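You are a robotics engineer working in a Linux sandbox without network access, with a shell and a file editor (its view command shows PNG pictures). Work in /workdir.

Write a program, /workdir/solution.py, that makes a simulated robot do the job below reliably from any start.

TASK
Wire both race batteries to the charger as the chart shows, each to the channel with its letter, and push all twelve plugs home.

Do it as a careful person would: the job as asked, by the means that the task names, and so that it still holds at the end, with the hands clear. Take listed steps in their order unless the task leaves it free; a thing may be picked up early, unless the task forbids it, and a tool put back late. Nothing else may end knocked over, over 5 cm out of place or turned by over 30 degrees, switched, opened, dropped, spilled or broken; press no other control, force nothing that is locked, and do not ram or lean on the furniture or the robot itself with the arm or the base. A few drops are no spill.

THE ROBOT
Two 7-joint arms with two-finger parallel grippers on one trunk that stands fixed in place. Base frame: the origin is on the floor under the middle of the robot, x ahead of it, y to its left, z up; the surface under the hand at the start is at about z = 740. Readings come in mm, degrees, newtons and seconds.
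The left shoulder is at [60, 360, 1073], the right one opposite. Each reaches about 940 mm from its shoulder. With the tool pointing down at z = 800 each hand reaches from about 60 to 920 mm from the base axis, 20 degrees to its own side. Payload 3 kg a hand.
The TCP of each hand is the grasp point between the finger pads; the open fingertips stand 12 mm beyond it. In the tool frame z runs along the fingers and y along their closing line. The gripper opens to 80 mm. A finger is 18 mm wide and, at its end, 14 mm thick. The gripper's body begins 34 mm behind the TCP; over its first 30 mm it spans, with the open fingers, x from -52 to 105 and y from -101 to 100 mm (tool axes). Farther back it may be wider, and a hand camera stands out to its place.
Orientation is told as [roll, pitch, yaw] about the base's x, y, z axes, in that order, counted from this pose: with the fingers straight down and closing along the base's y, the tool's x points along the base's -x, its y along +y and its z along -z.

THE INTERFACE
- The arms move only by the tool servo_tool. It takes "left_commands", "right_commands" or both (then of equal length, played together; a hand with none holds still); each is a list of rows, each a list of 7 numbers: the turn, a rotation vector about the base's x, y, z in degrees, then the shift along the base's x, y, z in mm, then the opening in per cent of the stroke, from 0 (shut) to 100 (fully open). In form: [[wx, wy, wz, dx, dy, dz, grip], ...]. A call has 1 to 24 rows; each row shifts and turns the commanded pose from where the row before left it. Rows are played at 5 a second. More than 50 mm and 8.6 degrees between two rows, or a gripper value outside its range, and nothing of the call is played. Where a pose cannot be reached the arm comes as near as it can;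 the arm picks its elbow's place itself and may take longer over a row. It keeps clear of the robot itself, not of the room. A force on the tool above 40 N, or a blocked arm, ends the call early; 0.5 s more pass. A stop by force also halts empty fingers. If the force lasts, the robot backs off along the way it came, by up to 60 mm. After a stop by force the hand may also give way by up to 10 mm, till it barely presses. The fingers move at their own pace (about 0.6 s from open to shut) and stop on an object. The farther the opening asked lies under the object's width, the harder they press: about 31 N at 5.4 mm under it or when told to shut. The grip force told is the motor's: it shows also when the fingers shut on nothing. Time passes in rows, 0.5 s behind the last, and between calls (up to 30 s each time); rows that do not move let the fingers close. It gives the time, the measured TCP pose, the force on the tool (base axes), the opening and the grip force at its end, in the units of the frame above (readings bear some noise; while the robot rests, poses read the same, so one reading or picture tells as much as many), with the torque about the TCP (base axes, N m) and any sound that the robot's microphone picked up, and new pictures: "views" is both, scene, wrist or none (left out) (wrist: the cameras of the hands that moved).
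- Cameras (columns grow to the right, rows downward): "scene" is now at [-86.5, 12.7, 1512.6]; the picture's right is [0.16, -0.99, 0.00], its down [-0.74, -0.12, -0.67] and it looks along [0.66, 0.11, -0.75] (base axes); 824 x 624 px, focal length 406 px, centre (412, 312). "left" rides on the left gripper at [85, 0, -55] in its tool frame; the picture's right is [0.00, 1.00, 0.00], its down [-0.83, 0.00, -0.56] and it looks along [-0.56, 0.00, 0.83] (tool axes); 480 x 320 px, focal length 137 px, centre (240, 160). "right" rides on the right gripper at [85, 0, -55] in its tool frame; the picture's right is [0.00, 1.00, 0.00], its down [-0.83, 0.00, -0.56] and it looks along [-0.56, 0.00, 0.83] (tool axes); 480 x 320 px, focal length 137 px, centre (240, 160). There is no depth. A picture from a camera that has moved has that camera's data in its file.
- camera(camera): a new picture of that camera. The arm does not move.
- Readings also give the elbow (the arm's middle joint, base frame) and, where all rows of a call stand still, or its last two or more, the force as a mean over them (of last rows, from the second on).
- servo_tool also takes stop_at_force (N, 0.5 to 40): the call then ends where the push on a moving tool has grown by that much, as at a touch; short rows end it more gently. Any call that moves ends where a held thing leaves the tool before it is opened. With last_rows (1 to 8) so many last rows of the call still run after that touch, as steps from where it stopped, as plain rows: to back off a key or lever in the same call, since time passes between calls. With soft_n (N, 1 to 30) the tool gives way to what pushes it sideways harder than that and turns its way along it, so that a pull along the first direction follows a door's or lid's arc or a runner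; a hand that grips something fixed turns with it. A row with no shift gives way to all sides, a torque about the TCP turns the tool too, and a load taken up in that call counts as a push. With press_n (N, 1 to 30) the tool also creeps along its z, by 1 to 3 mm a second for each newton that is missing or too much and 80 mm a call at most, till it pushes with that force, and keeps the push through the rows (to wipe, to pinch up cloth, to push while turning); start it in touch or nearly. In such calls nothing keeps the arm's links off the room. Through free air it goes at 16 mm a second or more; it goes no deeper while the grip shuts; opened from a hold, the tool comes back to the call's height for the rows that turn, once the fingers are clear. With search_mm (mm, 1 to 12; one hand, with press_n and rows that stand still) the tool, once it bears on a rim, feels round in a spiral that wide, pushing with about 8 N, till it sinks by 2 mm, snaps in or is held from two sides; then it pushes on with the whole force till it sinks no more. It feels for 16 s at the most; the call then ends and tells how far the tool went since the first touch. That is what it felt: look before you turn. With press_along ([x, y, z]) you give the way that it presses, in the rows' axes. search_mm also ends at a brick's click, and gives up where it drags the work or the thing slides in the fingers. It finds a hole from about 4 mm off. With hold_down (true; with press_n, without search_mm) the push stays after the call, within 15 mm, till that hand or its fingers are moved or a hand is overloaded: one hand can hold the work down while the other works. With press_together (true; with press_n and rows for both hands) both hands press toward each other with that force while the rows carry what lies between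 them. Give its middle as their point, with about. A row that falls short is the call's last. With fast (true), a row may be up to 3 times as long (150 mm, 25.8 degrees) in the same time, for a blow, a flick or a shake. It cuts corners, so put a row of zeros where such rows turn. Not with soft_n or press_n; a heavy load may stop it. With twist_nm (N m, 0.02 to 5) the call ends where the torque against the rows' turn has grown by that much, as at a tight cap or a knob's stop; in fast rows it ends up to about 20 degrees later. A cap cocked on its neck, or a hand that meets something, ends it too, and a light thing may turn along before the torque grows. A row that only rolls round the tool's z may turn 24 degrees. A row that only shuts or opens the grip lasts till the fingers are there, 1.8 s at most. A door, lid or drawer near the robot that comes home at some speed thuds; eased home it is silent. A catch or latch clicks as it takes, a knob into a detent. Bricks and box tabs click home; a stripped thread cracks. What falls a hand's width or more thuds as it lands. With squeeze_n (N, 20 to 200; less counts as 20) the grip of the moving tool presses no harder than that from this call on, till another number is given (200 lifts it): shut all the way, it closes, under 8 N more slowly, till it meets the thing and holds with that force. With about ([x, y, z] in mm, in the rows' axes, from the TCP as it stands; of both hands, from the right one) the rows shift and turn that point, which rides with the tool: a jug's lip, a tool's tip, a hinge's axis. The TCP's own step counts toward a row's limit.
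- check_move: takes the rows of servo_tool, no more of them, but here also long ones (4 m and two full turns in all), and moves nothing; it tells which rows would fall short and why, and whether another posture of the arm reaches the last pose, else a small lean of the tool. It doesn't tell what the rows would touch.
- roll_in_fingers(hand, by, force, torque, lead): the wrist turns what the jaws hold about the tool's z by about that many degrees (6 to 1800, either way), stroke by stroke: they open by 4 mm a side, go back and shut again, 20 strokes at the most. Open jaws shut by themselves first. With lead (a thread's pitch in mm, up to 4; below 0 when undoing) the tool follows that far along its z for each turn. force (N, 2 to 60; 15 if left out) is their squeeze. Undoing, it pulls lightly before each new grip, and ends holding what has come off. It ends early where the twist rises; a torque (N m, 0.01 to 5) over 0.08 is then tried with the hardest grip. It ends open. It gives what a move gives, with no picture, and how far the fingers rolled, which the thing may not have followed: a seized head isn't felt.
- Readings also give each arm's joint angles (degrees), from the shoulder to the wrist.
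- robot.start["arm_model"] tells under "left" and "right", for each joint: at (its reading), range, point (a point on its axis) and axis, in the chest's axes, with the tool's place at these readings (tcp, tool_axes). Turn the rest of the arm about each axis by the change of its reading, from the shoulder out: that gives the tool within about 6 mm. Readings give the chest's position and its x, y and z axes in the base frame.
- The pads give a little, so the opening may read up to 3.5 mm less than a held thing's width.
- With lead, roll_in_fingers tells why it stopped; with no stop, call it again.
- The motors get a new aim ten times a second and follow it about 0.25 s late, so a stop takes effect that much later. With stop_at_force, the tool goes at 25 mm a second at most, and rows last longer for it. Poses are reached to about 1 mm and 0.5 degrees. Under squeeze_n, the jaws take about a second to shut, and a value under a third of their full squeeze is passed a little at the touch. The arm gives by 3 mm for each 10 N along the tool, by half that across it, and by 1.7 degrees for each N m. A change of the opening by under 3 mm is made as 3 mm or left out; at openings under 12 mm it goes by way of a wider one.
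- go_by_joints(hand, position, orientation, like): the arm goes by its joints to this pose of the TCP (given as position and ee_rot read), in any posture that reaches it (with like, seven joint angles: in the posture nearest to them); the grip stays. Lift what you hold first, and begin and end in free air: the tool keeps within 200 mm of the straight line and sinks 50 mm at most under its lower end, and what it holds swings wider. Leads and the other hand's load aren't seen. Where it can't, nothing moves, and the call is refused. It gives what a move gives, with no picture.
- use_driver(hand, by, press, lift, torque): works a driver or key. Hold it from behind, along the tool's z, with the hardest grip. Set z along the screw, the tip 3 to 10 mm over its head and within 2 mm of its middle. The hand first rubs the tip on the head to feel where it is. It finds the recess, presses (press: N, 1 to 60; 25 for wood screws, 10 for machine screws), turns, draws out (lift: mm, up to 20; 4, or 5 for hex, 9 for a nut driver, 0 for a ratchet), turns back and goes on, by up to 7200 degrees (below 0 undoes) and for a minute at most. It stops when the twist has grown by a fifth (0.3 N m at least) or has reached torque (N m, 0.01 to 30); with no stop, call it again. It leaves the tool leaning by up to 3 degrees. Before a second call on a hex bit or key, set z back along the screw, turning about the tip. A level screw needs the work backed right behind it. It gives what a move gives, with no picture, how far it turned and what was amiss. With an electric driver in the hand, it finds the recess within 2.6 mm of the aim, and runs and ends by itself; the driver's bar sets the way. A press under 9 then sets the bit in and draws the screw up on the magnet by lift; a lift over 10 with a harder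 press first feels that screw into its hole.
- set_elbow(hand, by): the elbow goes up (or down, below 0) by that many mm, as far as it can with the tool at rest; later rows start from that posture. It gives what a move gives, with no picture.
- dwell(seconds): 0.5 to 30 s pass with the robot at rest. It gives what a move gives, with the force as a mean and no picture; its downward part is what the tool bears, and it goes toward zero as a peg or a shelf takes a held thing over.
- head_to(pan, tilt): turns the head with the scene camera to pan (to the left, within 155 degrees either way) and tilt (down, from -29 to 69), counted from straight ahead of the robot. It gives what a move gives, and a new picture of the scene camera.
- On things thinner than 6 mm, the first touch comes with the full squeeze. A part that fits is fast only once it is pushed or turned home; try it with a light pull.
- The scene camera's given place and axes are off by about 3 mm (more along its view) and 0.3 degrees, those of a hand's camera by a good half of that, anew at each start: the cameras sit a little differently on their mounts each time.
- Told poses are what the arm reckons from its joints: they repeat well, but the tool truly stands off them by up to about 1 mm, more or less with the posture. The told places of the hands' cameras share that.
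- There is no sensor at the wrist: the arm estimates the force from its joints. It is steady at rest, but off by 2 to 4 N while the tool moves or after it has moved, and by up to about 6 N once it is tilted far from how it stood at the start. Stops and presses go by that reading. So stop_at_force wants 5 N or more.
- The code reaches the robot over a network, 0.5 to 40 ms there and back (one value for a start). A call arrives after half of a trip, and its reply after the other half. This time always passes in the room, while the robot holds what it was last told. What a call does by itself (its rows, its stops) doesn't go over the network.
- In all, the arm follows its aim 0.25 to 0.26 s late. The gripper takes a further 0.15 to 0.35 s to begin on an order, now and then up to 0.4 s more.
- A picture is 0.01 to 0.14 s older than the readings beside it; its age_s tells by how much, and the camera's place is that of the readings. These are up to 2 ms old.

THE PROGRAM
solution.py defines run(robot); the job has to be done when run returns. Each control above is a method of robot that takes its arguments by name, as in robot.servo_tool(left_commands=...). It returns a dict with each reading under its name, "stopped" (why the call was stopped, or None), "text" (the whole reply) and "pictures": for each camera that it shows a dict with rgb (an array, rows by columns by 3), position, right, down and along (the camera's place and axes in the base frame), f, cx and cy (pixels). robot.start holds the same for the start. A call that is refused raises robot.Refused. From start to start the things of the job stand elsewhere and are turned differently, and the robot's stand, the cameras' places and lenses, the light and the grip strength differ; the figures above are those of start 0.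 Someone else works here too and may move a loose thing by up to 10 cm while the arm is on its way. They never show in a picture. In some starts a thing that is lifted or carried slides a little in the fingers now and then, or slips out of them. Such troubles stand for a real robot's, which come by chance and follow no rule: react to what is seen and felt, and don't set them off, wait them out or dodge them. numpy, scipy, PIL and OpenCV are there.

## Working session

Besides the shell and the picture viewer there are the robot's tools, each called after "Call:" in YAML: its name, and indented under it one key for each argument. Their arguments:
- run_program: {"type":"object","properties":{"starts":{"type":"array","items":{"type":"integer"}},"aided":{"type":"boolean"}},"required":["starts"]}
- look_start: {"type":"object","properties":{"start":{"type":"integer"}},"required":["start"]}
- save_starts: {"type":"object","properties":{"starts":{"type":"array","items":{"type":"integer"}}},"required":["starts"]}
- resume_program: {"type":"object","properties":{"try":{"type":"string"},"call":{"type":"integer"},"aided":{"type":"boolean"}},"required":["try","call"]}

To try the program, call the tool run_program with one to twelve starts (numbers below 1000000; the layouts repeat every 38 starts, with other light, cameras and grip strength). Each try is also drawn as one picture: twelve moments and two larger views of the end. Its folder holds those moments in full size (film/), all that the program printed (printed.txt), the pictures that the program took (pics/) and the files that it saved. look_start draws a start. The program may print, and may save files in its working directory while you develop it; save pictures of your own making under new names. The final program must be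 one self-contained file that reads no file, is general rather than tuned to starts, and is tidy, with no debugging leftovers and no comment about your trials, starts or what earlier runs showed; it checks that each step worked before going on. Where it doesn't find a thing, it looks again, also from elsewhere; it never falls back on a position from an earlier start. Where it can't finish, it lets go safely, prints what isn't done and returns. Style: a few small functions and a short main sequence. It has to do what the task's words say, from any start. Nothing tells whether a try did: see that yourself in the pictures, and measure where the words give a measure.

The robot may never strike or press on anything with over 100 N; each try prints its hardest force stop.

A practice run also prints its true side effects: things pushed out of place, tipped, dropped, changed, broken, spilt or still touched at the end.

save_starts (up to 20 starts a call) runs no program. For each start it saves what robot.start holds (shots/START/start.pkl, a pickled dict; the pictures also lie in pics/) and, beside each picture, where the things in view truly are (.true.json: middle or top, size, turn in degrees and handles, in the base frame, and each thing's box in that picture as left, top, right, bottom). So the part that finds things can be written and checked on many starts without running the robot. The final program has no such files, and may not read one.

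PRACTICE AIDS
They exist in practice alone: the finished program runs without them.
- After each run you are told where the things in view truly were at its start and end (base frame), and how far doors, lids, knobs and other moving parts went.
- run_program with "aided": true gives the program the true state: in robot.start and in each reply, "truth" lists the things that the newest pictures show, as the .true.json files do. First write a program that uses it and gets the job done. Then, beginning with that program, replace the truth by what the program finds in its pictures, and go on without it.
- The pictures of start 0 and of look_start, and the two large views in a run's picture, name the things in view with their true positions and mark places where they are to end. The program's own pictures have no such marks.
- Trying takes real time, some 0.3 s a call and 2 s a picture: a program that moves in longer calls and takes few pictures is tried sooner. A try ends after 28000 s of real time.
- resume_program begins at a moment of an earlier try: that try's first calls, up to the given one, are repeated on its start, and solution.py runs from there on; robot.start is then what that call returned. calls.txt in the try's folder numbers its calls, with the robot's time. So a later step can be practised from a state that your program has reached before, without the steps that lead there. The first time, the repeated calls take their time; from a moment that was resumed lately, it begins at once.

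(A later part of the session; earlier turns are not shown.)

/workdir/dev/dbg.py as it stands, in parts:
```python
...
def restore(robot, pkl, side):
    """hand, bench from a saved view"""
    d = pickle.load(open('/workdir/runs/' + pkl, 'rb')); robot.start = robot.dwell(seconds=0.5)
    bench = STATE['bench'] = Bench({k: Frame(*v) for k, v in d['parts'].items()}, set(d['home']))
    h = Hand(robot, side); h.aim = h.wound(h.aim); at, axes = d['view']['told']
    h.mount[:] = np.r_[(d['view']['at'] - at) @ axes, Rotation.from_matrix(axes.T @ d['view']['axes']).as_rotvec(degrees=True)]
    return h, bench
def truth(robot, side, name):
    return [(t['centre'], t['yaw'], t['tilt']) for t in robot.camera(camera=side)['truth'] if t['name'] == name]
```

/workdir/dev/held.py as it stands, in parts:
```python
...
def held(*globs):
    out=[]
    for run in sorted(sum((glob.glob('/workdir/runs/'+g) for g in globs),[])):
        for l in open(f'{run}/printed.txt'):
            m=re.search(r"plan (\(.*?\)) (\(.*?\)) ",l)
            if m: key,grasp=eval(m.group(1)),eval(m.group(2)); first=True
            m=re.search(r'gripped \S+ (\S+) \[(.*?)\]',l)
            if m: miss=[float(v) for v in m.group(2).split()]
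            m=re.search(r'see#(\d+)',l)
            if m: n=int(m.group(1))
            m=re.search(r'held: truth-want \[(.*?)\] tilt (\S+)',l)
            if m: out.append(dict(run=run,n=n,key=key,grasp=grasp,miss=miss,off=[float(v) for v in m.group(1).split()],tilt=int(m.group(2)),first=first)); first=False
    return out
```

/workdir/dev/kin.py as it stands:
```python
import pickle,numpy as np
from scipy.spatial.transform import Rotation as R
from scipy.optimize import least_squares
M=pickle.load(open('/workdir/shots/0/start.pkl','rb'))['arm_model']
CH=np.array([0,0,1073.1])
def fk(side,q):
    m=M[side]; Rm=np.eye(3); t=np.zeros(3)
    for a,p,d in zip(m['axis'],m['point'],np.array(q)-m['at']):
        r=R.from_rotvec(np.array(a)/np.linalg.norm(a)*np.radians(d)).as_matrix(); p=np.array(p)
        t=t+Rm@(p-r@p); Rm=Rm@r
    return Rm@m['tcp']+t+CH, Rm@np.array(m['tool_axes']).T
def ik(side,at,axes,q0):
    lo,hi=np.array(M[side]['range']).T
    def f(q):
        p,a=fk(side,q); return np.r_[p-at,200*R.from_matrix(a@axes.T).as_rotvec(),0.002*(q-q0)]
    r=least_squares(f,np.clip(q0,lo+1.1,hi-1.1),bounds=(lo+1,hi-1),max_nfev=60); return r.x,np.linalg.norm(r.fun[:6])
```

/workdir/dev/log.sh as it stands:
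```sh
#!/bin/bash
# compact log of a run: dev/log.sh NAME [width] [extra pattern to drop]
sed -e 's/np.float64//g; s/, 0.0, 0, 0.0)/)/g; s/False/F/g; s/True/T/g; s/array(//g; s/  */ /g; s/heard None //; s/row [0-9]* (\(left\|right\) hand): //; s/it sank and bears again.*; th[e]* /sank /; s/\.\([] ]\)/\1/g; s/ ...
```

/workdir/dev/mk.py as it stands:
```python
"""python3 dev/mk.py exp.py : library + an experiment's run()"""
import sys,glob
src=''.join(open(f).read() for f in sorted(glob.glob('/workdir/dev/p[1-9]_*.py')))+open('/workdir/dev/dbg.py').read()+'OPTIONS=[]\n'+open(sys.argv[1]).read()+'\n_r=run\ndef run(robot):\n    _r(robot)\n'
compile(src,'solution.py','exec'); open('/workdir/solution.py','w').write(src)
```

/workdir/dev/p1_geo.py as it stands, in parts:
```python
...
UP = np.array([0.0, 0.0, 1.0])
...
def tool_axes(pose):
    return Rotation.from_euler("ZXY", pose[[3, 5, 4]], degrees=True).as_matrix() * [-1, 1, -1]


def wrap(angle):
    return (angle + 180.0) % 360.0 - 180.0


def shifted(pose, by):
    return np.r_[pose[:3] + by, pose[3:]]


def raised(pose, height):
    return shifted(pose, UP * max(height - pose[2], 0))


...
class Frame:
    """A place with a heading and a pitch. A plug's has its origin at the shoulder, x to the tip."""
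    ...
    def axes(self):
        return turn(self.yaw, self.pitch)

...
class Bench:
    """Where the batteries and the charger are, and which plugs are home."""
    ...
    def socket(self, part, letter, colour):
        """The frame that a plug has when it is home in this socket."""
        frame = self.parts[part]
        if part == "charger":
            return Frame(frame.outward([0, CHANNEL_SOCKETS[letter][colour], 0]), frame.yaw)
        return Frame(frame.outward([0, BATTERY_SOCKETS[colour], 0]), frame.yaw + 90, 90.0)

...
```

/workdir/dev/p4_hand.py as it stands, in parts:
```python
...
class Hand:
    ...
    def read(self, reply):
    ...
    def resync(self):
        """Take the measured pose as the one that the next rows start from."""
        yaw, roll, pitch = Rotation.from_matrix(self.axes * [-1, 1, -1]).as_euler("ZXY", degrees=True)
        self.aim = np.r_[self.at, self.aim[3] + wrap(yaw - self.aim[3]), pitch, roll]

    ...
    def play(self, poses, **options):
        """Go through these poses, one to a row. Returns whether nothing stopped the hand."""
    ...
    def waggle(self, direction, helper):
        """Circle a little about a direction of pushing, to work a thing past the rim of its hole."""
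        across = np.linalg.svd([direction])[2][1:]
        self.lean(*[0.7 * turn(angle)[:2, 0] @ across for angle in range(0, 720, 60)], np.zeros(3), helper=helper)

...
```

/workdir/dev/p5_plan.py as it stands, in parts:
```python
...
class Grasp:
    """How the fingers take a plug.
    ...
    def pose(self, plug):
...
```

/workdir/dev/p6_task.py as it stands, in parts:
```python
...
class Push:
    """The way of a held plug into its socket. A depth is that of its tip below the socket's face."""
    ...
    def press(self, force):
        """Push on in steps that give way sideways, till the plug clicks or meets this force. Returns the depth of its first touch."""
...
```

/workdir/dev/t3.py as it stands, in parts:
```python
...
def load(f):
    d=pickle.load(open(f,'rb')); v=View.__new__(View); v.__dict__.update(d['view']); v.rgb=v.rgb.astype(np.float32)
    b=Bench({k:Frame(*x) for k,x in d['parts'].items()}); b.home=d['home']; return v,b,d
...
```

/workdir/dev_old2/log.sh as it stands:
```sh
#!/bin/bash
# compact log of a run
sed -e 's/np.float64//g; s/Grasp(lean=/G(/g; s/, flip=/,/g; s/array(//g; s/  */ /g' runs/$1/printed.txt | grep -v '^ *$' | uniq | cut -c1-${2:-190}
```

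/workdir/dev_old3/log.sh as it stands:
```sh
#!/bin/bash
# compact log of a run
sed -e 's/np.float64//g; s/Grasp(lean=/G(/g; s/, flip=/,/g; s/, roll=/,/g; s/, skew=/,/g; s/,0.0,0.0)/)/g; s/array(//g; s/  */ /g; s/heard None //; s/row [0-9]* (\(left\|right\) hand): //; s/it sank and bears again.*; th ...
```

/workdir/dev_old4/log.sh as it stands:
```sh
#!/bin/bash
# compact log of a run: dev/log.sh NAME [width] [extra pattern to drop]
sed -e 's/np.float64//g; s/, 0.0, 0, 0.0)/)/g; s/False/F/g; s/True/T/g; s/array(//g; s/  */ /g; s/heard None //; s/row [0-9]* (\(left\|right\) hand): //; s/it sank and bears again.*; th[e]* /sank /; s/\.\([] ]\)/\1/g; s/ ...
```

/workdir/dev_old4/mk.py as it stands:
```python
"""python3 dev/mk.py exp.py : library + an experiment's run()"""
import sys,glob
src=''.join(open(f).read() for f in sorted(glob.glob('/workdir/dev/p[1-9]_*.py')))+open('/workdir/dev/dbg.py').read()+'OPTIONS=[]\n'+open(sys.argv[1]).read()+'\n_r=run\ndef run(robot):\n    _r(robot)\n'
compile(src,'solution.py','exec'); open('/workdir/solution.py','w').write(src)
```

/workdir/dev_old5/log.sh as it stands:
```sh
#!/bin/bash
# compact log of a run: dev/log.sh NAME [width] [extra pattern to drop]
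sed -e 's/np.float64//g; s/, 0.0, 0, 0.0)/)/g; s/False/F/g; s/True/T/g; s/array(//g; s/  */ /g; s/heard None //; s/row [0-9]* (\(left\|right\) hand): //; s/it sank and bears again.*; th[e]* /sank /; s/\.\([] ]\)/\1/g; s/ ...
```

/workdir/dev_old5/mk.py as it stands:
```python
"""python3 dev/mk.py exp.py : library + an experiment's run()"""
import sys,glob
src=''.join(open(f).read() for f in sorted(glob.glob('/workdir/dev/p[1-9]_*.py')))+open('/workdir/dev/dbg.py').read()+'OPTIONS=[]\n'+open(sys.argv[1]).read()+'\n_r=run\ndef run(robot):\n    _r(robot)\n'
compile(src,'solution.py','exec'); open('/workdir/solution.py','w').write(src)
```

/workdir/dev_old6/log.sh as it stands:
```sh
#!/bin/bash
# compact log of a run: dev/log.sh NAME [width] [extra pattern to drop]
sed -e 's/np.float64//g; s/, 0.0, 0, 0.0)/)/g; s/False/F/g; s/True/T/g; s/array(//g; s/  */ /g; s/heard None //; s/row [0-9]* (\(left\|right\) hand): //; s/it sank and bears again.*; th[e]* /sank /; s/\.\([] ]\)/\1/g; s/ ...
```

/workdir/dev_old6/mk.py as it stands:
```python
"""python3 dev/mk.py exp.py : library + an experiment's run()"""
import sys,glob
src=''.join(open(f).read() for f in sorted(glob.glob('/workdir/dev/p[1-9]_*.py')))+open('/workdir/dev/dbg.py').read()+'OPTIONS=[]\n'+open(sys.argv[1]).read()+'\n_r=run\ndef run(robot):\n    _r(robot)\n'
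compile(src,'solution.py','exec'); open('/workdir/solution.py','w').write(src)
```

```bash
cd /workdir; cat > dev/t8.py <<'E'
exec(open('/workdir/dev/t2.py').read().split("def show")[0])
exec(open('/workdir/dev/kin.py').read())
import json,glob
B=[]
for s in range(38):
    f=sorted(glob.glob('/workdir/shots/%d/pics/*scene*.true.json'%s))[0]
    d=json.load(open(f)); d=d if isinstance(d,list) else d.get('things',d)
    c=np.array([t['centre'] for t in d if t['name'].endswith('plug')]); B.append(c.mean(0)[:2].round())
print([(i,*map(int,x)) for i,x in enumerate(B)])
for x,y in [(760,-130),(760,0),(760,128),(680,-130),(680,128)]:
  b=Bench({'A':Frame(np.array([x-86.,y+66,774.3]),0),'B':Frame(np.array([x-86.,y-98,774.3]),0),'charger':Frame(np.array([x+33.,y,781.3]),0)},set())
  for side_,sg,key in (('left',1,('A','A','black')),('right',-1,('B','B','red'))):
    out=[]
    for side in (75,90,120,150,180):
      for lean in (15,30):
        sock=b.socket(*key); pose=Grasp(lean).pose(Frame(sock.at,sock.yaw-90+sg*side,87.))
        q=np.array(M[side_]['at']); start=np.r_[x,y+sg*170,840,0,0,0]; worst=0
        path=[start+(raised(pose,874)-start)*k/6 for k in range(7)]+[pose]
        for p in path:
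            q,e=ik(side_,p[:3],tool_axes(p),q); worst=max(worst,e)
        out.append('%d/%d:%.0f,%.0f q4=%.0f'%(side,lean,worst,e,q[3]))
    print(x,y,side_,' | '.join(out))
E
python3 dev/t8.py
```

```text
[(0, 687, 105), (1, 670, 7), (2, 667, -8), (3, 693, 22), (4, 733, 75), (5, 728, 20), (6, 673, 92), (7, 677, 108), (8, 672, 28), (9, 679, 97), (10, 683, 102), (11, 678, -8), (12, 681, 72), (13, 736, 40), (14, 671, 173), (15, 680, 34), (16, 677, 94), (17, 694, 154), (18, 742, 97), (19, 675, 17), (20, 729, 26), (21, 681, 131), (22, 681, 29), (23, 736, 45), (24, 738, 79), (25, 731, 4), (26, 728, 65), (27, 676, 25), (28, 690, -19), (29, 692, -62), (30, 734, 12), (31, 725, -11), (32, 724, 111), (33, 673, -87), (34, 680, -10), (35, 685, -77), (36, 678, 6), (37, 739, 53)]
760 -130 left 75/15:9,0 q4=71 | 75/30:0,0 q4=75 | 90/15:4,0 q4=83 | 90/30:0,0 q4=84 | 120/15:0,0 q4=89 | 120/30:0,0 q4=86 | 150/15:31,31 q4=86 | 150/30:0,0 q4=83 | 180/15:2,2 q4=45 | 180/30:1,1 q4=42
760 -130 right 75/15:0,0 q4=85 | 75/30:0,0 q4=92 | 90/15:0,0 q4=99 | 90/30:0,0 q4=103 | 120/15:0,0 q4=114 | 120/30:0,0 q4=114 | 150/15:0,0 q4=121 | 150/30:0,0 q4=116 | 180/15:35,35 q4=111 | 180/30:0,0 q4=114
760 0 left 75/15:0,0 q4=82 | 75/30:0,0 q4=87 | 90/15:0,0 q4=94 | 90/30:0,0 q4=97 | 120/15:0,0 q4=105 | 120/30:0,0 q4=103 | 150/15:23,15 q4=108 | 150/30:0,0 q4=105 | 180/15:14,14 q4=87 | 180/30:0,0 q4=88
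760 0 right 75/15:0,0 q4=84 | 75/30:0,0 q4=89 | 90/15:0,0 q4=96 | 90/30:0,0 q4=99 | 120/15:0,0 q4=107 | 120/30:0,0 q4=105 | 150/15:17,10 q4=111 | 150/30:0,0 q4=109 | 180/15:18,18 q4=93 | 180/30:0,0 q4=94
760 128 left 75/15:0,0 q4=86 | 75/30:0,0 q4=92 | 90/15:0,0 q4=99 | 90/30:0,0 q4=102 | 120/15:0,0 q4=113 | 120/30:0,0 q4=113 | 150/15:0,0 q4=120 | 150/30:0,0 q4=115 | 180/15:31,31 q4=107 | 180/30:0,0 q4=110
760 128 right 75/15:5,0 q4=76 | 75/30:0,0 q4=78 | 90/15:1,0 q4=87 | 90/30:0,0 q4=88 | 120/15:0,0 q4=93 | 120/30:0,0 q4=91 | 150/15:35,35 q4=93 | 150/30:0,0 q4=90 | 180/15:4,4 q4=61 | 180/30:0,0 q4=65
680 -130 left 75/15:0,0 q4=91 | 75/30:0,0 q4=94 | 90/15:0,0 q4=99 | 90/30:0,0 q4=100 | 120/15:0,0 q4=106 | 120/30:0,0 q4=100 | 150/15:34,34 q4=100 | 150/30:0,0 q4=100 | 180/15:0,0 q4=69 | 180/30:0,0 q4=73
680 -130 right 75/15:0,0 q4=105 | 75/30:0,0 q4=111 | 90/15:0,0 q4=115 | 90/30:0,0 q4=119 | 120/15:0,0 q4=129 | 120/30:0,0 q4=128 | 150/15:0,0 q4=137 | 150/30:0,0 q4=132 | 180/15:41,41 q4=124 | 180/30:0,0 q4=128
680 128 left 75/15:0,0 q4=105 | 75/30:0,0 q4=111 | 90/15:0,0 q4=115 | 90/30:0,0 q4=119 | 120/15:0,0 q4=128 | 120/30:0,0 q4=127 | 150/15:2,0 q4=136 | 150/30:0,0 q4=132 | 180/15:36,36 q4=120 | 180/30:0,0 q4=124
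680 128 right 75/15:0,0 q4=95 | 75/30:0,0 q4=98 | 90/15:0,0 q4=103 | 90/30:0,0 q4=104 | 120/15:0,0 q4=109 | 120/30:0,0 q4=104 | 150/15:39,39 q4=106 | 150/30:0,0 q4=107 | 180/15:3,3 q4=80 | 180/30:0,0 q4=82
```

```bash
cd /workdir; dev/log.sh 037_start22 200 'unreach' | awk '/plan \(.A., .A., .white/{p=1} p' | head -75
```

```text
plan ('A', 'A', 'white') (15, F, -8, -15, 0) [47 242 19] [39 -15 -8] T
 see#14 250.2 w 0.73 (5 154 8) h32 p13 e(-0 -1 -0)
 see#15 273.6 r 0.89 (-71 216 5) h-90 e(-0 1 1) | r 0.77 (-113 216 6) h-90 e(-0 0 1) | w 1.00 (49 229 6) h47 e(-0 -0 0)
plan ('A', 'A', 'white') (30, F, 0.0, 15, 3) [-86 74 46] [90 57 0] F
 see#16 283.1 w 0.80 (49 229 5) h47 p-1 e(-0 -0 0)
 gripped 291.7 11.2 [0.3 0 0.4]
 held: [-0 0 -2] tilt 2 yaw 4.0
 peck 309.7 (0, 0) touch 0.1 easy 0.5 depth 0.5 force 16
 peck 317.3 (2.2, 0) touch -1.2 easy -1.2 depth -1.2 force 12
 peck 325.6 (-2.2, 0) touch -1.2 easy -1.2 depth -1.2 force 13
 peck 333.9 (1.1, 1.9) touch -1.4 easy -1.3 depth -1.3 force 11
 peck 342.3 (-1.1, -1.9) touch -0.7 easy -0.4 depth -0.4 force 10
 peck 349.9 (-1.1, 1.9) touch -1.4 easy -1.4 depth -1.4 force 10
 peck 357.5 (1.1, -1.9) touch -1.3 easy -1.3 depth -1.3 force 10
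 peck 365.1 (4.4, 0) touch -1.2 easy -1.2 depth -1.2 force 9
 peck 372.6 (-4.4, 0) touch -1.1 easy -1.1 depth -1.1 force 12
 pushed 373.4 F [-1 4.1 12.9] 10.8
 held: [0 -1 -2] tilt 2 yaw 2.0
white plug of battery A: the plug did not click home
follow 394.7 8 [0.2 -0.1 0 ] -0.3
 see#20 399.3 r 0.90 (-71 216 6) h-91 e(-0 0 1) | r 0.76 (-113 216 6) h-90 e(-0 0 0) | w 0.92 (34 200 6) h87 e(-0 -1 -1)
plan ('A', 'A', 'white') (-15, F, 0, 0, 0) [51 242 15] [39 15 0] T
 see#21 410.5 w 0.83 (34 200 6) h87 p-1 e(-1 -1 -0)
 see#22 434.3 r 0.88 (-71 216 5) h-91 e(-0 1 1) | r 0.75 (-113 216 5) h-90 e(0 -0 0) | w 1.06 (36 221 6) h75 e(0 -1 -3)
plan ('A', 'A', 'white') (30, F, 0.0, -5, 3) [-86 74 46] [90 57 0] F
 see#23 443.9 w 0.80 (36 221 9) h73 p9 e(-0 -1 0)
 gripped 453.0 12.2 [0.5 -0 0.5]
 held: [-0 3 0] tilt 11 yaw -11.0
 peck 470.8 (0, 0) touch 1.4 easy 2.3 depth 2.3 force 10
 peck 478.4 (2.2, 0) touch 1.3 easy 1.3 depth 1.3 force 10
 peck 486.7 (-2.2, 0) touch 1.0 easy 1.0 depth 1.0 force 13
 peck 495.1 (1.1, 1.9) touch 0.8 easy 0.9 depth 0.9 force 11
 peck 504.2 (-1.1, -1.9) touch 2.3 easy 2.6 depth 2.6 force 15
 peck 511.8 (-1.1, 1.9) touch 1.0 easy 1.0 depth 1.0 force 10
 peck 519.4 (1.1, -1.9) touch 1.4 easy 1.5 depth 1.5 force 10
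 peck 527.1 (4.4, 0) touch 1.0 easy 1.0 depth 1.0 force 10
 peck 534.7 (-4.4, 0) touch 1.1 easy 1.1 depth 1.1 force 11
 pushed 535.4 F [-0.1 2.9 10 ] 11.2
 held: [-0 3 -0] tilt 8 yaw -3.0
white plug of battery A: the plug did not click home
follow 556.4 7 [1.3 -0.4 0 ] -0.2
 see#27 561.0 r 0.87 (-73 216 5) h-90 e(-0 0 1) | r 0.77 (-115 216 5) h-90 e(-0 0 1) | w 0.91 (22 199 6) h94 e(-0 -1 -1)
plan ('A', 'A', 'white') (-15, F, 0, 0, 0) [51 242 15] [39 15 0] T
 see#28 572.0 w 0.79 (22 199 7) h94 e(-0 -1 0)
 see#29 595.9 r 0.90 (-73 216 6) h-90 e(-0 1 1) | r 0.77 (-115 216 6) h-90 e(-0 0 1) | w 1.08 (36 221 6) h75 e(0 -1 -3)
plan ('A', 'A', 'white') (30, F, 0.0, -5, 3) [-86 73 46] [90 57 0] F
 see#30 605.6 w 0.82 (36 221 8) h73 p9 e(-1 -1 0)
 gripped 614.4 11.2 [-0.2 0 -0.5]
 held: [-0 2 -1] tilt 11 yaw 0.0
 peck 632.2 (0, 0) touch -0.6 easy -0.4 depth -0.4 force 14
 peck 639.8 (2.2, 0) touch -0.1 easy 0.1 depth 0.1 force 13
 peck 647.4 (-2.2, 0) touch -0.5 easy -0.4 depth -0.4 force 10
 peck 655.7 (1.1, 1.9) touch -0.2 easy -0.1 depth -0.1 force 12
 peck 663.3 (-1.1, -1.9) touch -0.3 easy -0.3 depth -0.3 force 12
 peck 670.9 (-1.1, 1.9) touch -0.4 easy -0.4 depth -0.4 force 10
 peck 678.5 (1.1, -1.9) touch -0.5 easy -0.5 depth -0.5 force 12
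 peck 687.5 (4.4, 0) touch 1.6 easy 2.1 depth 2.1 force 15
 peck 695.1 (-4.4, 0) touch -0.3 easy -0.2 depth -0.2 force 14
 pushed 695.9 F [0.9 3.2 11.9] 10.8
 held: [0 3 -1] tilt 12 yaw 0.0
white plug of battery A: the plug did not click home
follow 716.8 8 [-0.3 0.2 0 ] 0.3
 see#34 721.4 r 0.90 (-73 216 5) h-90 e(-0 0 1) | r 0.78 (-115 216 5) h-90 e(0 0 1) | w 0.91 (26 200 5) h88 e(-1 -1 -1)
plan ('A', 'A', 'white') (-15, F, 0, 0, 0) [51 242 15] [39 15 0] T
 see#35 732.1 w 0.81 (26 201 8) h88 e(-1 -1 1)
follow 753.4 5 [-0.2 -0.1 0 ] -0.0
 see#37 761.5 r 0.90 (-73 216 5) h-91 e(-0 0 1) | r 0.77 (-115 216 5) h-90 e(-0 0 1) | w 1.10 (30 205 6) h71 e(-0 -1 -3)
plan ('charger', 'A', 'red') (0, F) [18 93 40] [0 0 0] F
 see#38 766.6 r 0.95 (-115 216 5) h-90 e(-0 0 1)
 gripped 772.5 11.2 [-0.5 -0 -0.5]
 held: [-0 -0 -1] tilt 90 yaw -90.0
 peck 797.1 (0, 0) touch 8.0 easy 8.5 depth 13.0 force 8
 pushed 797.1 T [-1 0.7 0.3] 11.2
follow 811.1 4 [0 0.2 0 ] -0.0
 see#41 815.7 r 0.90 (-25 184 5) h14 e(-1 -0 0) | w 1.07 (29 205 5) h71 e(0 -1 -3)
```

```bash
cd /workdir; grep -h "short\|caught" runs/037_*/printed.txt | grep -v unreach | cut -c1-200 | head -20; for r in 25 27 29 31 32 33 28 22; do echo == $r; dev/log.sh 037_start$r 200 'unreach' | awk '/^plan /{p=($0 ~ /\(.[AB]., .[AB]., .white/)} p' | grep "gripped\|held\|pushed" | tr '\n' ' ' | sed 's/gripped/\ngripped/g'; echo; done
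```

```text
   short [ 606.9 -160.   856.  -180.8   72.     0. ] [ 616.1 -164.8  857.3] 11.5
   short [ 608.4 -160.2  855.  -180.8   72.     0. ] [ 613.2 -161.5  857.1] 7.2
== 25
 
gripped 778.9 10.9 [-0.5 -0 -0.3]  held: [108 128 -24] tilt 90 yaw -93.0  pushed 814.9 T [0.9 -0.9 1.4] 10.9 
== 27
 
gripped 332.6 11.0 [0.2 0 0 ]  held: [0 -0 -0] tilt 4 yaw 1.0  pushed 352.6 T [0.4 -0.6 0.6] 11.0  
gripped 809.1 11.0 [0.1 -0 0.4]  held: [-2 165 -15] tilt 2 yaw 0.0  pushed 829.2 T [0 0.4 -0.2] 11.0 
== 29
 
gripped 781.4 11.2 [-0.2 0 -0.3]  held: [105 128 -22] tilt 90 yaw -90.0  pushed 809.1 T [-0.3 1.8 -2.7] 11.2 
== 31
 
gripped 782.9 11.0 [0.3 0 0.3]  held: [103 129 -21] tilt 90 yaw -92.0  pushed 803.7 T [0.7 -0.4 1.3] 11.0 
== 32
 
gripped 315.5 11.2 [0.1 0 0.6]  held: [1 2 -1] tilt 4 yaw 3.0  pushed 335.8 T [-0.1 -0.3 0.8] 11.1 
== 33
 
gripped 724.3 11.2 [-0 0 0.3]  held: [105 129 -21] tilt 90 yaw -91.0  pushed 746.2 T [0 0.2 0.1] 11.2 
== 28
 
gripped 390.4 11.4 [0.4 -0 0.5]  held: [0 -0 1] tilt 2 yaw 3.0  pushed 472.1 F [1.1 5.3 11 ] 11.3  held: [-0 -1 1] tilt 2 yaw 1.0  
gripped 1011.0 11.3 [-0.2 -0 -0.6]  held: [106 128 -22] tilt 90 yaw -96.0  pushed 1092.3 F [-0.3 -2.9 10.7] 11.3  held: [107 130 -17] tilt 90 yaw -96.0  
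gripped 1135.4 12.0 [0.4 0 -0.1]  held: [106 128 -21] tilt 90 yaw -96.0  pushed 1217.0 F [0.3 -3.4 11.1] 11.5  held: [106 129 -17] tilt 90 yaw -96.0  
gripped 1262.1 10.3 [0.5 0 -0.7]  
gripped 1346.0 11.5 [-0.9 0 0.1]  held: [106 127 -22] tilt 90 yaw -96.0  pushed 1429.6 F [-0.3 -3.7 13.5] 10.3  held: [107 130 -19] tilt 90 yaw -96.0  
gripped 1473.8 10.3 [-0.3 0 0.3]  
gripped 1729.1 11.5 [1.2 -0 0.3]  held: [0 2 5] tilt 13 yaw -2.0  pushed 1798.2 F [0.3 -6.3 -3.5] 13.0  held: [-0 -2 8] tilt 32 yaw -47.0 white plug of battery A: the plug lies where it cannot be 
gripped 
== 22
 
gripped 291.7 11.2 [0.3 0 0.4]  held: [-0 0 -2] tilt 2 yaw 4.0  pushed 373.4 F [-1 4.1 12.9] 10.8  held: [0 -1 -2] tilt 2 yaw 2.0  
gripped 453.0 12.2 [0.5 -0 0.5]  held: [-0 3 0] tilt 11 yaw -11.0  pushed 535.4 F [-0.1 2.9 10 ] 11.2  held: [-0 3 -0] tilt 8 yaw -3.0  
gripped 614.4 11.2 [-0.2 0 -0.5]  held: [-0 2 -1] tilt 11 yaw 0.0  pushed 695.9 F [0.9 3.2 11.9] 10.8  held: [0 3 -1] tilt 12 yaw 0.0  
gripped 1138.9 11.2 [-0.4 -0 -0.3]  held: [103 129 -21] tilt 90 yaw -95.0  pushed 1160.3 T [0.1 0.3 0.2] 10.8 
```

```bash
cd /workdir; cat dev/mont.py; for r in 22 28 32 27; do grep -B1 "held" runs/037_start$r/printed.txt | grep -A1 "see#" | grep -B1 "tilt [0-9] \|tilt 1[0-9] " | tr '\n' ' ' | sed 's/truth-want//g; s/  */ /g; s/-- /\n/g'; echo; echo; done
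```

```text
import sys
from PIL import Image, ImageDraw
def mont(files,out,cols=2,scale=2,crop=None):
    ims=[Image.open(f).convert('RGB') for f in files]
    if crop: ims=[i.crop(crop) for i in ims]
    ims=[i.resize((int(i.width*scale),int(i.height*scale)),Image.BICUBIC) for i in ims]
    w=max(i.width for i in ims);h=max(i.height for i in ims)
    W=Image.new('RGB',(w*cols,h*((len(ims)+cols-1)//cols)))
    for k,i in enumerate(ims):
        ImageDraw.Draw(i).text((3,3),files[k].split('/')[-1],fill=(255,255,0))
        W.paste(i,((k%cols)*w,(k//cols)*h))
    W.save(out)
if __name__=='__main__':
    crop=None if sys.argv[4]=='-' else tuple(int(x) for x in sys.argv[4].split(','))
    mont(sys.argv[5:],sys.argv[1],int(sys.argv[2]),float(sys.argv[3]),crop)
 see#7 141.2 held: [ 0. 0. -2.] tilt 5 yaw 0.0 
see#17 300.6 held: [-0. 0. -2.] tilt 2 yaw 4.0 
see#18 374.1 held: [ 0. -1. -2.] tilt 2 yaw 2.0 
see#24 461.7 held: [-0. 3. 0.] tilt 11 yaw -11.0 
see#25 536.2 held: [-0. 3. -0.] tilt 8 yaw -3.0 
see#31 623.1 held: [-0. 2. -1.] tilt 11 yaw 0.0 
see#32 696.6 held: [ 0. 3. -1.] tilt 12 yaw 0.0 
see#43 839.6 held: [ 0. -0. -2.] tilt 4 yaw 3.0 
see#54 1002.9 held: [ 0. -1. 0.] tilt 1 yaw -179.0 
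see#74 1295.2 held: [ 1. -1. 0.] tilt 2 yaw -180.0 

 see#9 168.0 held: [-1. 0. 2.] tilt 5 yaw 29.0 
see#29 399.3 held: [ 0. -0. 1.] tilt 2 yaw 3.0 
see#30 472.8 held: [-0. -1. 1.] tilt 2 yaw 1.0 
see#38 578.4 held: [ 1. -1. -1.] tilt 4 yaw 2.0 
see#68 876.0 held: [-0. 0. -3.] tilt 1 yaw 179.0 
see#105 1590.4 held: [-1. 1. -1.] tilt 5 yaw 179.0 
see#118 1738.0 held: [0. 2. 5.] tilt 13 yaw -2.0 
see#127 1868.8 held: [-0. -0. -1.] tilt 3 yaw 88.0 

 see#9 167.3 held: [0. 2. 1.] tilt 5 yaw 0.0 
see#19 324.2 held: [ 1. 2. -1.] tilt 4 yaw 3.0 
see#27 438.1 held: [ 1. 2. -1.] tilt 6 yaw 0.0 

 see#9 167.2 held: [1. 2. 1.] tilt 3 yaw 5.0 
see#19 341.6 held: [ 0. -0. -0.] tilt 4 yaw 1.0 
see#27 452.1 held: [-0. 1. -2.] tilt 3 yaw 4.0 
see#40 644.0 held: [-0. -0. 1.] tilt 2 yaw 177.0 
see#50 818.1 held: [ -2. 165. -15.] tilt 2 yaw 0.0 
see#60 961.5 held: [-0. 1. 0.] tilt 2 yaw -179.0 
```

```bash
cd /workdir; python3 dev/mont.py v/a.png 2 1.6 280,200,680,520 runs/037_start22/see017.jpg runs/037_start28/see029.jpg runs/037_start32/see019.jpg runs/037_start27/see019.jpg; python3 dev/mont.py v/b.png 2 1.6 280,200,680,520 runs/037_start22/see014.jpg runs/037_start22/see016.jpg runs/037_start32/see016.jpg runs/037_start32/see018.jpg
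```

```text
(no output)
```

View /workdir/v/a.png

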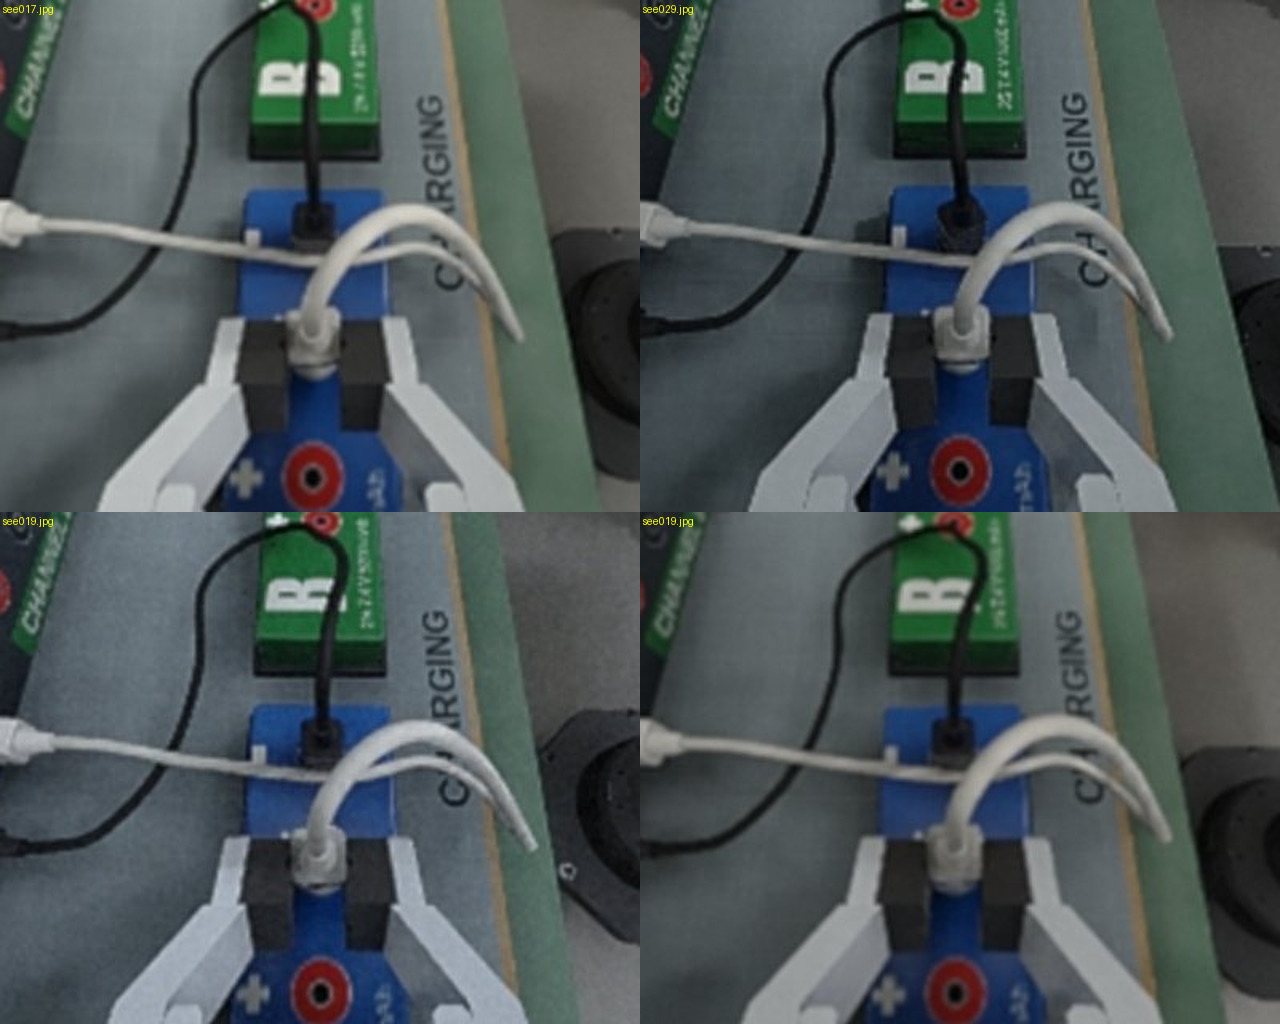

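```bash
cd /workdir; for r in 22 28 32 27; do dev/log.sh 037_start$r 230 'unreach' | awk '/^plan /{p=($0 ~ /\(.A., .A., .white/)} p' | grep -v "peck" | head -8; echo; done
```

```text
plan ('A', 'A', 'white') (15, F, -8, -15, 0) [47 242 19] [39 -15 -8] T
 see#14 250.2 w 0.73 (5 154 8) h32 p13 e(-0 -1 -0)
 see#15 273.6 r 0.89 (-71 216 5) h-90 e(-0 1 1) | r 0.77 (-113 216 6) h-90 e(-0 0 1) | w 1.00 (49 229 6) h47 e(-0 -0 0)
plan ('A', 'A', 'white') (30, F, 0.0, 15, 3) [-86 74 46] [90 57 0] F
 see#16 283.1 w 0.80 (49 229 5) h47 p-1 e(-0 -0 0)
 gripped 291.7 11.2 [0.3 0 0.4]
 held: [-0 0 -2] tilt 2 yaw 4.0
 pushed 373.4 F [-1 4.1 12.9] 10.8

plan ('A', 'A', 'white') (15, F, -8, -15, 0) [47 242 19] [38 -15 -8] T
 see#22 322.8 w 0.75 (6 154 8) h29 p16 e(0 -0 -0)
 see#23 346.1 r 0.92 (-72 216 6) h-91 e(0 2 1) | r 0.81 (-114 215 6) h-91 e(0 2 1) | w 0.97 (48 227 6) h44 e(1 0 -0)
white plug of battery A: the hand has no room at the socket
follow 354.6 8 [0.1 -0.3 0 ] -0.1
 see#25 359.2 r 0.93 (-71 216 6) h-91 e(1 2 1) | r 0.82 (-113 216 6) h-91 e(1 2 1) | w 0.98 (48 228 5) h45 e(1 1 -0)
white plug of battery A: the hand has no room at the socket
follow 367.5 8 [0.3 -0.3 0 ] -0.2

plan ('A', 'A', 'white') (15, F, -8, -15, 0) [47 242 19] [40 -15 -8] T
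 see#16 274.8 w 0.72 (5 157 9) h35 p13 e(-1 -2 -0)
 see#17 297.7 r 0.89 (-71 216 5) h-89 e(-0 0 1) | r 0.76 (-113 215 5) h-89 e(-0 -1 0) | w 0.97 (49 228 6) h46 e(-1 -1 -0)
plan ('A', 'A', 'white') (30, F, 0.0, 15, 3) [-86 73 46] [91 57 0] F
 see#18 306.7 w 0.69 (49 228 6) h47 e(-1 -1 0)
 gripped 315.5 11.2 [0.1 0 0.6]
 held: [1 2 -1] tilt 4 yaw 3.0
 pushed 335.8 T [-0.1 -0.3 0.8] 11.1

plan ('A', 'A', 'white') (15, F, -8, -15, 0) [47 242 19] [40 -15 -8] T
 see#16 292.7 w 0.71 (5 157 10) h32 p15 e(-1 -0 0)
 see#17 315.2 r 0.83 (-114 216 5) h-90 e(1 1 0) | r 0.91 (-72 216 5) h-90 e(1 2 0) | w 1.01 (48 227 5) h47 e(-0 -0 -1)
plan ('A', 'A', 'white') (30, F, 0.0, 15, 3) [-86 73 46] [91 57 0] F
 see#18 324.0 w 0.76 (47 226 7) h47 p1 e(-1 -1 1)
 gripped 332.6 11.0 [0.2 0 0 ]
 held: [0 -0 -0] tilt 4 yaw 1.0
 pushed 352.6 T [0.4 -0.6 0.6] 11.0
```

View /workdir/v/b.png

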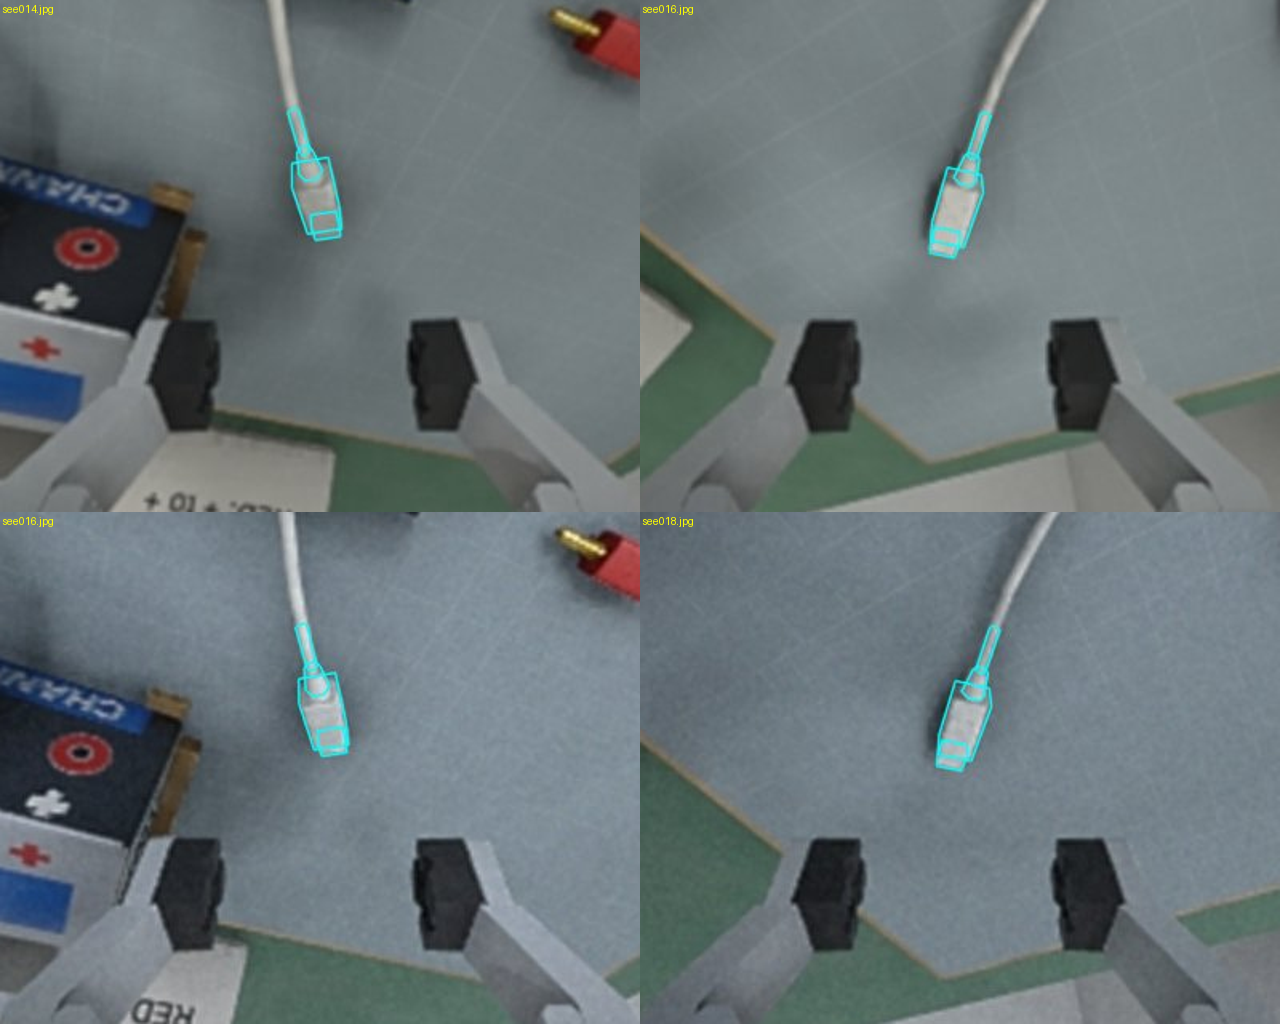

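```bash
cd /workdir; cat > dev/steps.py <<'E'
import sys,re
run,pat,n=sys.argv[1],sys.argv[2],int(sys.argv[3])
on=False;k=0;out=[]
for l in open(f'/workdir/runs/{run}/printed.txt'):
    if l.startswith('plan'): on=pat in l.replace("'",'').replace(' ','')
    if not on: continue
    l=re.sub(r'\s+',' ',l.strip()).replace('[ ','[').replace(' ]',']').replace('. ',' ').replace('.]',']')
    if l.startswith('step'): out.append(l[5:])
    elif l.startswith(('peck','regrip','pushed','held')):
        print(' '.join(out),'=>',l); out=[]; k+=1
        if k>=n: break
E
python3 dev/steps.py 037_start22 '(A,A,white)' 7; echo; python3 dev/steps.py 037_start28 '(A,A,white)' 10; echo; python3 dev/steps.py 037_start32 '(A,A,white)' 3;echo; python3 dev/steps.py 037_start25 '(B,B,white)' 5
```

```text
 => held: truth-want [-0 0 -2] tilt 2 yaw 4.0
[0.2 0.1 12.7] [-0.4 1.2 0.7] [0 0 10.7] [1.3 1.9 0.2] [0.2 0.2 9.2] [0.3 3.4 1.8] [0.6 0.2 7.9] [0.8 3.4 4.9] [0.6 0.3 7.9] [-0.7 4.1 9] [0.5 0.3 7.7] [-1.3 4.2 12.2] => peck 309.7 (0, 0) touch 0.1 easy 0.5 depth 0.5 force 16
[0.2 -1.9 10] [0.6 1.7 -0.2] [0.3 -2.1 9.2] [1.4 2.8 4.2] [0.4 -2.1 9.2] [-0.5 3.9 8.6] [0.4 -2 9.2] [-1.2 3.9 13.7] => peck 317.3 (2.2, 0) touch -1.2 easy -1.2 depth -1.2 force 12
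[-0.4 2.1 11.3] [2.6 0.7 0.8] [-0.4 2.1 9.2] [0.3 1.8 1.4] [-0.4 2 9.2] [-0.7 1.8 5.7] [-0.4 2 9.2] [-1.8 2.5 8.5] [-0.4 2.1 9.2] [-2.8 2.9 13.3] => peck 325.6 (-2.2, 0) touch -1.2 easy -1.2 depth -1.2 force 13
[-1.8 -1 11.8] [0.6 3.5 -1.8] [-2 -1 9.7] [1.1 3.1 -1.7] [-1.9 -1 9.4] [-0.6 2.9 3] [-1.8 -0.9 9.4] [-2.2 3.7 9] [-1.8 -0.9 9.4] [-2.7 3.7 11.2] => peck 333.9 (1.1, 1.9) touch -1.4 easy -1.3 depth -1.3 force 11
[1.5 1.3 12] [0.7 1.6 0.9] [1.5 0.4 9.9] [0.3 0.1 1.9] [1.5 0.4 8.7] [0.4 1.1 1.9] [1.5 0.4 8.7] [-1.8 2.5 8.4] [1.5 0.5 8.6] [-3.5 3.2 13.8] => peck 342.3 (-1.1, -1.9) touch -0.7 easy -0.4 depth -0.4 force 10
[-1.3 0.8 11.1] [2 1.1 0.2] [-2.5 0.9 9.5] [1.7 1.9 2.4] [-2.5 1 9.4] [0.9 1.6 5.6] [-2.5 1 9.4] [-0.4 2.3 11.3] => peck 349.9 (-1.1, 1.9) touch -1.4 easy -1.4 depth -1.4 force 10

 => held: truth-want [0 -0 1] tilt 2 yaw 3.0
[1.1 -0.6 11.2] [1.9 -0.2 2.3] [1 -0.5 9.1] [1 -1.6 2.2] [0.9 -0.2 7.3] [0.6 -0.7 2.3] [1 -0.4 7.2] [-0.7 0.2 7.5] [1 -0.4 7.1] [-1.6 0.5 9.9] => peck 407.6 (0, 0) touch 0.8 easy 0.9 depth 0.9 force 10
[0.7 -2.7 9.3] [0.1 0.3 -0.4] [0.7 -2.1 7.5] [1.4 0.2 1.4] [0.9 -2.1 7.3] [0.1 0.7 6.2] [1 -2.1 7.2] [-1.2 1.1 8.9] [1 -2.1 7.2] [-2.3 1 13.1] => peck 415.9 (2.2, 0) touch 0.7 easy 0.8 depth 0.8 force 13
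[0.6 2.3 9.7] [0.9 -0.1 0.4] [0.4 2.6 7.4] [0.3 0.4 0.6] [0.6 2.6 7.2] [0.2 0.8 4] [0.7 2.6 7.1] [-1.5 1.8 10.7] => peck 423.4 (-2.2, 0) touch 0.9 easy 0.9 depth 0.9 force 11
[-1.3 -1.3 8.9] [0.9 0.3 0.5] [-1.3 -1.2 7.9] [0.8 -0.1 0.7] [-1 -1.3 6.6] [0.8 -0.7 4.5] [-0.5 -1.2 5.5] [-0.5 -0.2 5.4] [-0.5 -1.1 5.4] [0.1 0.4 10.5] [-0.4 -1 5.2] [-0.5 0.2 13] => peck 432.3 (1.1, 1.9) touch 2.5 easy 2.8 depth 2.8 force 13
[2.1 1.2 8.9] [-0.3 -0.3 1.3] [2.3 1.1 7.3] [0 0.6 1.1] [2.3 1.1 7.2] [-1.4 1.4 6.2] [2.3 1.2 7.2] [-1.8 1.1 7.6] [2.3 1.2 7.2] [-3.2 2.4 13.4] => peck 440.6 (-1.1, -1.9) touch 0.8 easy 0.8 depth 0.8 force 12
[-1.1 1.4 9.8] [0.5 -0.1 -0.3] [-1.1 1.6 7.8] [0 -0.8 1.7] [-1.2 1.6 7] [-1.8 0.2 5.4] [-1.1 1.6 6.9] [-3 1.2 9.9] => peck 448.1 (-1.1, 1.9) touch 1.0 easy 1.1 depth 1.1 force 11
[2.2 -0.9 9.1] [0 0.7 0.3] [2.4 -1 7.2] [0.4 1.9 2.6] [2.4 -0.9 7.1] [-0.5 2 6.5] [2.4 -0.9 7.1] [-1.1 2.3 8.8] [2.5 -0.9 7.1] [-2.1 2.8 13.2] => peck 456.4 (1.1, -1.9) touch 0.9 easy 0.9 depth 0.9 force 12
[0.7 -3.8 9] [0.8 0.6 1.8] [0.6 -3.8 8] [1.7 1.2 1.8] [1 -3.7 7.1] [1.7 1.5 5.2] [1 -3.7 7.1] [0.8 1.7 9.2] => peck 463.9 (4.4, 0) touch 0.9 easy 0.9 depth 0.9 force 10
[0.8 5.3 9.7] [-0.2 0.2 2.6] [0.9 5.2 7.5] [-1.2 -0.9 1.4] [1 5.3 7.1] [-0.4 -0.2 5.3] [1 5.3 7.1] [-1.7 0.6 9.2] => peck 471.4 (-4.4, 0) touch 0.9 easy 0.9 depth 0.9 force 9

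 => held: truth-want [1 2 -1] tilt 4 yaw 3.0
[-0.5 -0.4 12] [-0.5 0 0.1] [-0.4 -0.3 10.2] [-1 0.4 0.5] [-0.3 -0.7 8.7] [-1.3 -1 3.5] [-0.5 -0.7 7.8] [-2.1 -1.7 6] [-0.4 -0.7 7.3] [-2 -1.8 8.3] [0.3 -0.6 6.9] [-2.4 -1.7 10.8] [-0.1 -0.5 6.1] [-0.9 -2 10.7] [0.1 -0.4 5.3] [-0.7 -2.1 13.7] [0.1 -0.3 4.8] [-1.6 -2 16.3] [-0.1 -0.3 0.8] [-1 -1 11.8] => peck 335.8 (0, 0) touch 0.2 easy 1.8 depth 7.2 force 12
 => pushed 335.8 True [-0.1 -0.3 0.8] 11.1

 => held: truth-want [108 128 -24] tilt 90 yaw -93.0
[0.7 0.8 12.7] [0.2 0.4 0.2] [0.9 0.7 10.8] [-0.1 1 0.6] [0.3 0.5 9.1] [1 1.7 -0.4] [0.6 0.3 7.7] [0.3 0.9 2.1] [1.2 0.1 7] [0.2 1.9 4.6] [1.1 0.2 6.3] [0.5 -0.6 9.4] [1.1 -0.1 5.4] [0.2 -1.7 10.5] => peck 797.9 (0, 0) touch 1.7 easy 2.6 depth 2.6 force 10
[0.6 3 8.8] [0.7 0.6 -0.5] [0.7 3 8.7] [-0.8 0.5 4.6] [0.7 2.9 8.6] [-2.7 0 10] => peck 804.6 (2.2, 0) touch -0.6 easy -0.6 depth -0.6 force 10
[0.8 -1.4 10.8] [1 1.3 -0.1] [0.3 -1.3 8.4] [0.6 1.1 0.2] [0.1 -0.9 7.5] [0.7 0.7 3.9] [0.5 -1 7] [1 1.9 7.6] [1.1 -1 5.8] [-0.4 0.3 8.9] [1.1 -1 5.4] [0.2 0.6 10.9] [1.1 -0.9 4.6] [0.6 0.9 12.6] [0.9 -0.9 1.4] [0.4 -0.9 7.5] => peck 814.9 (-2.2, 0) touch 1.0 easy 3.4 depth 6.6 force 8
 => pushed 814.9 True [0.9 -0.9 1.4] 10.9
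```

```bash
cd /workdir; cp -r dev dev_old7; grep -n " camera" runs/037_start22/calls.txt | awk '$2>295 && $2<305'; grep -n " camera" runs/037_start28/calls.txt | awk '$2>395 && $2<403 || $2>1015 && $2<1025';  cat dev/e11.py | head -30
cat > dev/e12.py <<'E'
def twisted(pose, centre, turning):
    rotation = Rotation.from_rotvec(turning, degrees=True)
    yaw, roll, pitch = Rotation.from_matrix(rotation.as_matrix() @ tool_axes(pose) * [-1, 1, -1]).as_euler("ZXY", degrees=True)
    return np.r_[centre + rotation.apply(pose[:3] - centre), pose[3] + wrap(yaw - pose[3]), pitch, roll]
def run(robot):
    h, bench = restore(robot, '037_start22/see017.pkl', 'left'); h.grip = 0; h.aim[3] = 90; h.resync()
    key = ('A', 'A', 'white'); sock = bench.socket(*key); axis = sock.axes[:, 0]
    seat = shifted(h.aim, 16 * axis)
    p = Push(h, None, axis, 8, seat)
    def T(msg):
        t = min(truth(robot, 'left', 'white plug'), key=lambda t: np.linalg.norm(t[0] - sock.at))
        print(msg, 'depth %.1f force %.0f' % (p.depth, p.force), h.clicked, t, sock.at, round(sock.yaw, 1))
    p.press(9); h.waggle(axis, None); p.press(9); T('easy')
    p.press(23); T('hard')
    if not h.clicked:
        base = h.aim
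        for a in (-3, -6, 0, 3, 6, 0):
            h.play([twisted(base, sock.at, a * UP)]); print('  twist', a, round(p.depth, 1), (h.force - p.rest).round(1), h.clicked)
            if h.clicked: break
        p.press(23); T('twisted')
E
python3 dev/mk.py dev/e12.py
```

```text
235:235 300.6 s camera
301:301 399.4 s camera
835:835 1020.3 s camera
def run(robot):
    robot=Spy(robot); h,b=restore(robot,'031_start2/see035.pkl','right'); h.grip=0
    key=('charger','B','white'); s=b.socket(*key); seat=Grasp(0).pose(s); axis=s.axes[:,0]; side=s.axes[:,1]
    off=lambda:(h.at-seat[:3]).round(1)
    print('now',off(),h.force)
    rest=None
    for dy,dz in [(-1.5,0.),(-1.5,1.),(-1.5,-1.),(-2.7,0),(-0.5,1.),(-2.7,1),(-2.7,-1)]:
        h.move(shifted(h.aim,-(5+off()[0]+8)*axis),pace=3.)
        h.settle(shifted(seat,-12*axis+dy*side+dz*UP)); rest=h.force
        h.feel(9*axis,9.,pace=1.2); a=off(); f=h.force-rest
        base=h.aim; wig=[shifted(base,0.7*(np.cos(t)*side+np.sin(t)*UP)) for t in np.arange(12)*np.pi/3]
        h.play(wig+[base],press_n=10.,press_along=[float(v) for v in axis])
        print((dy,dz),'touch',a,f,'wiggled',off(),h.force-rest,h.clicked)
        if h.clicked: break
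```

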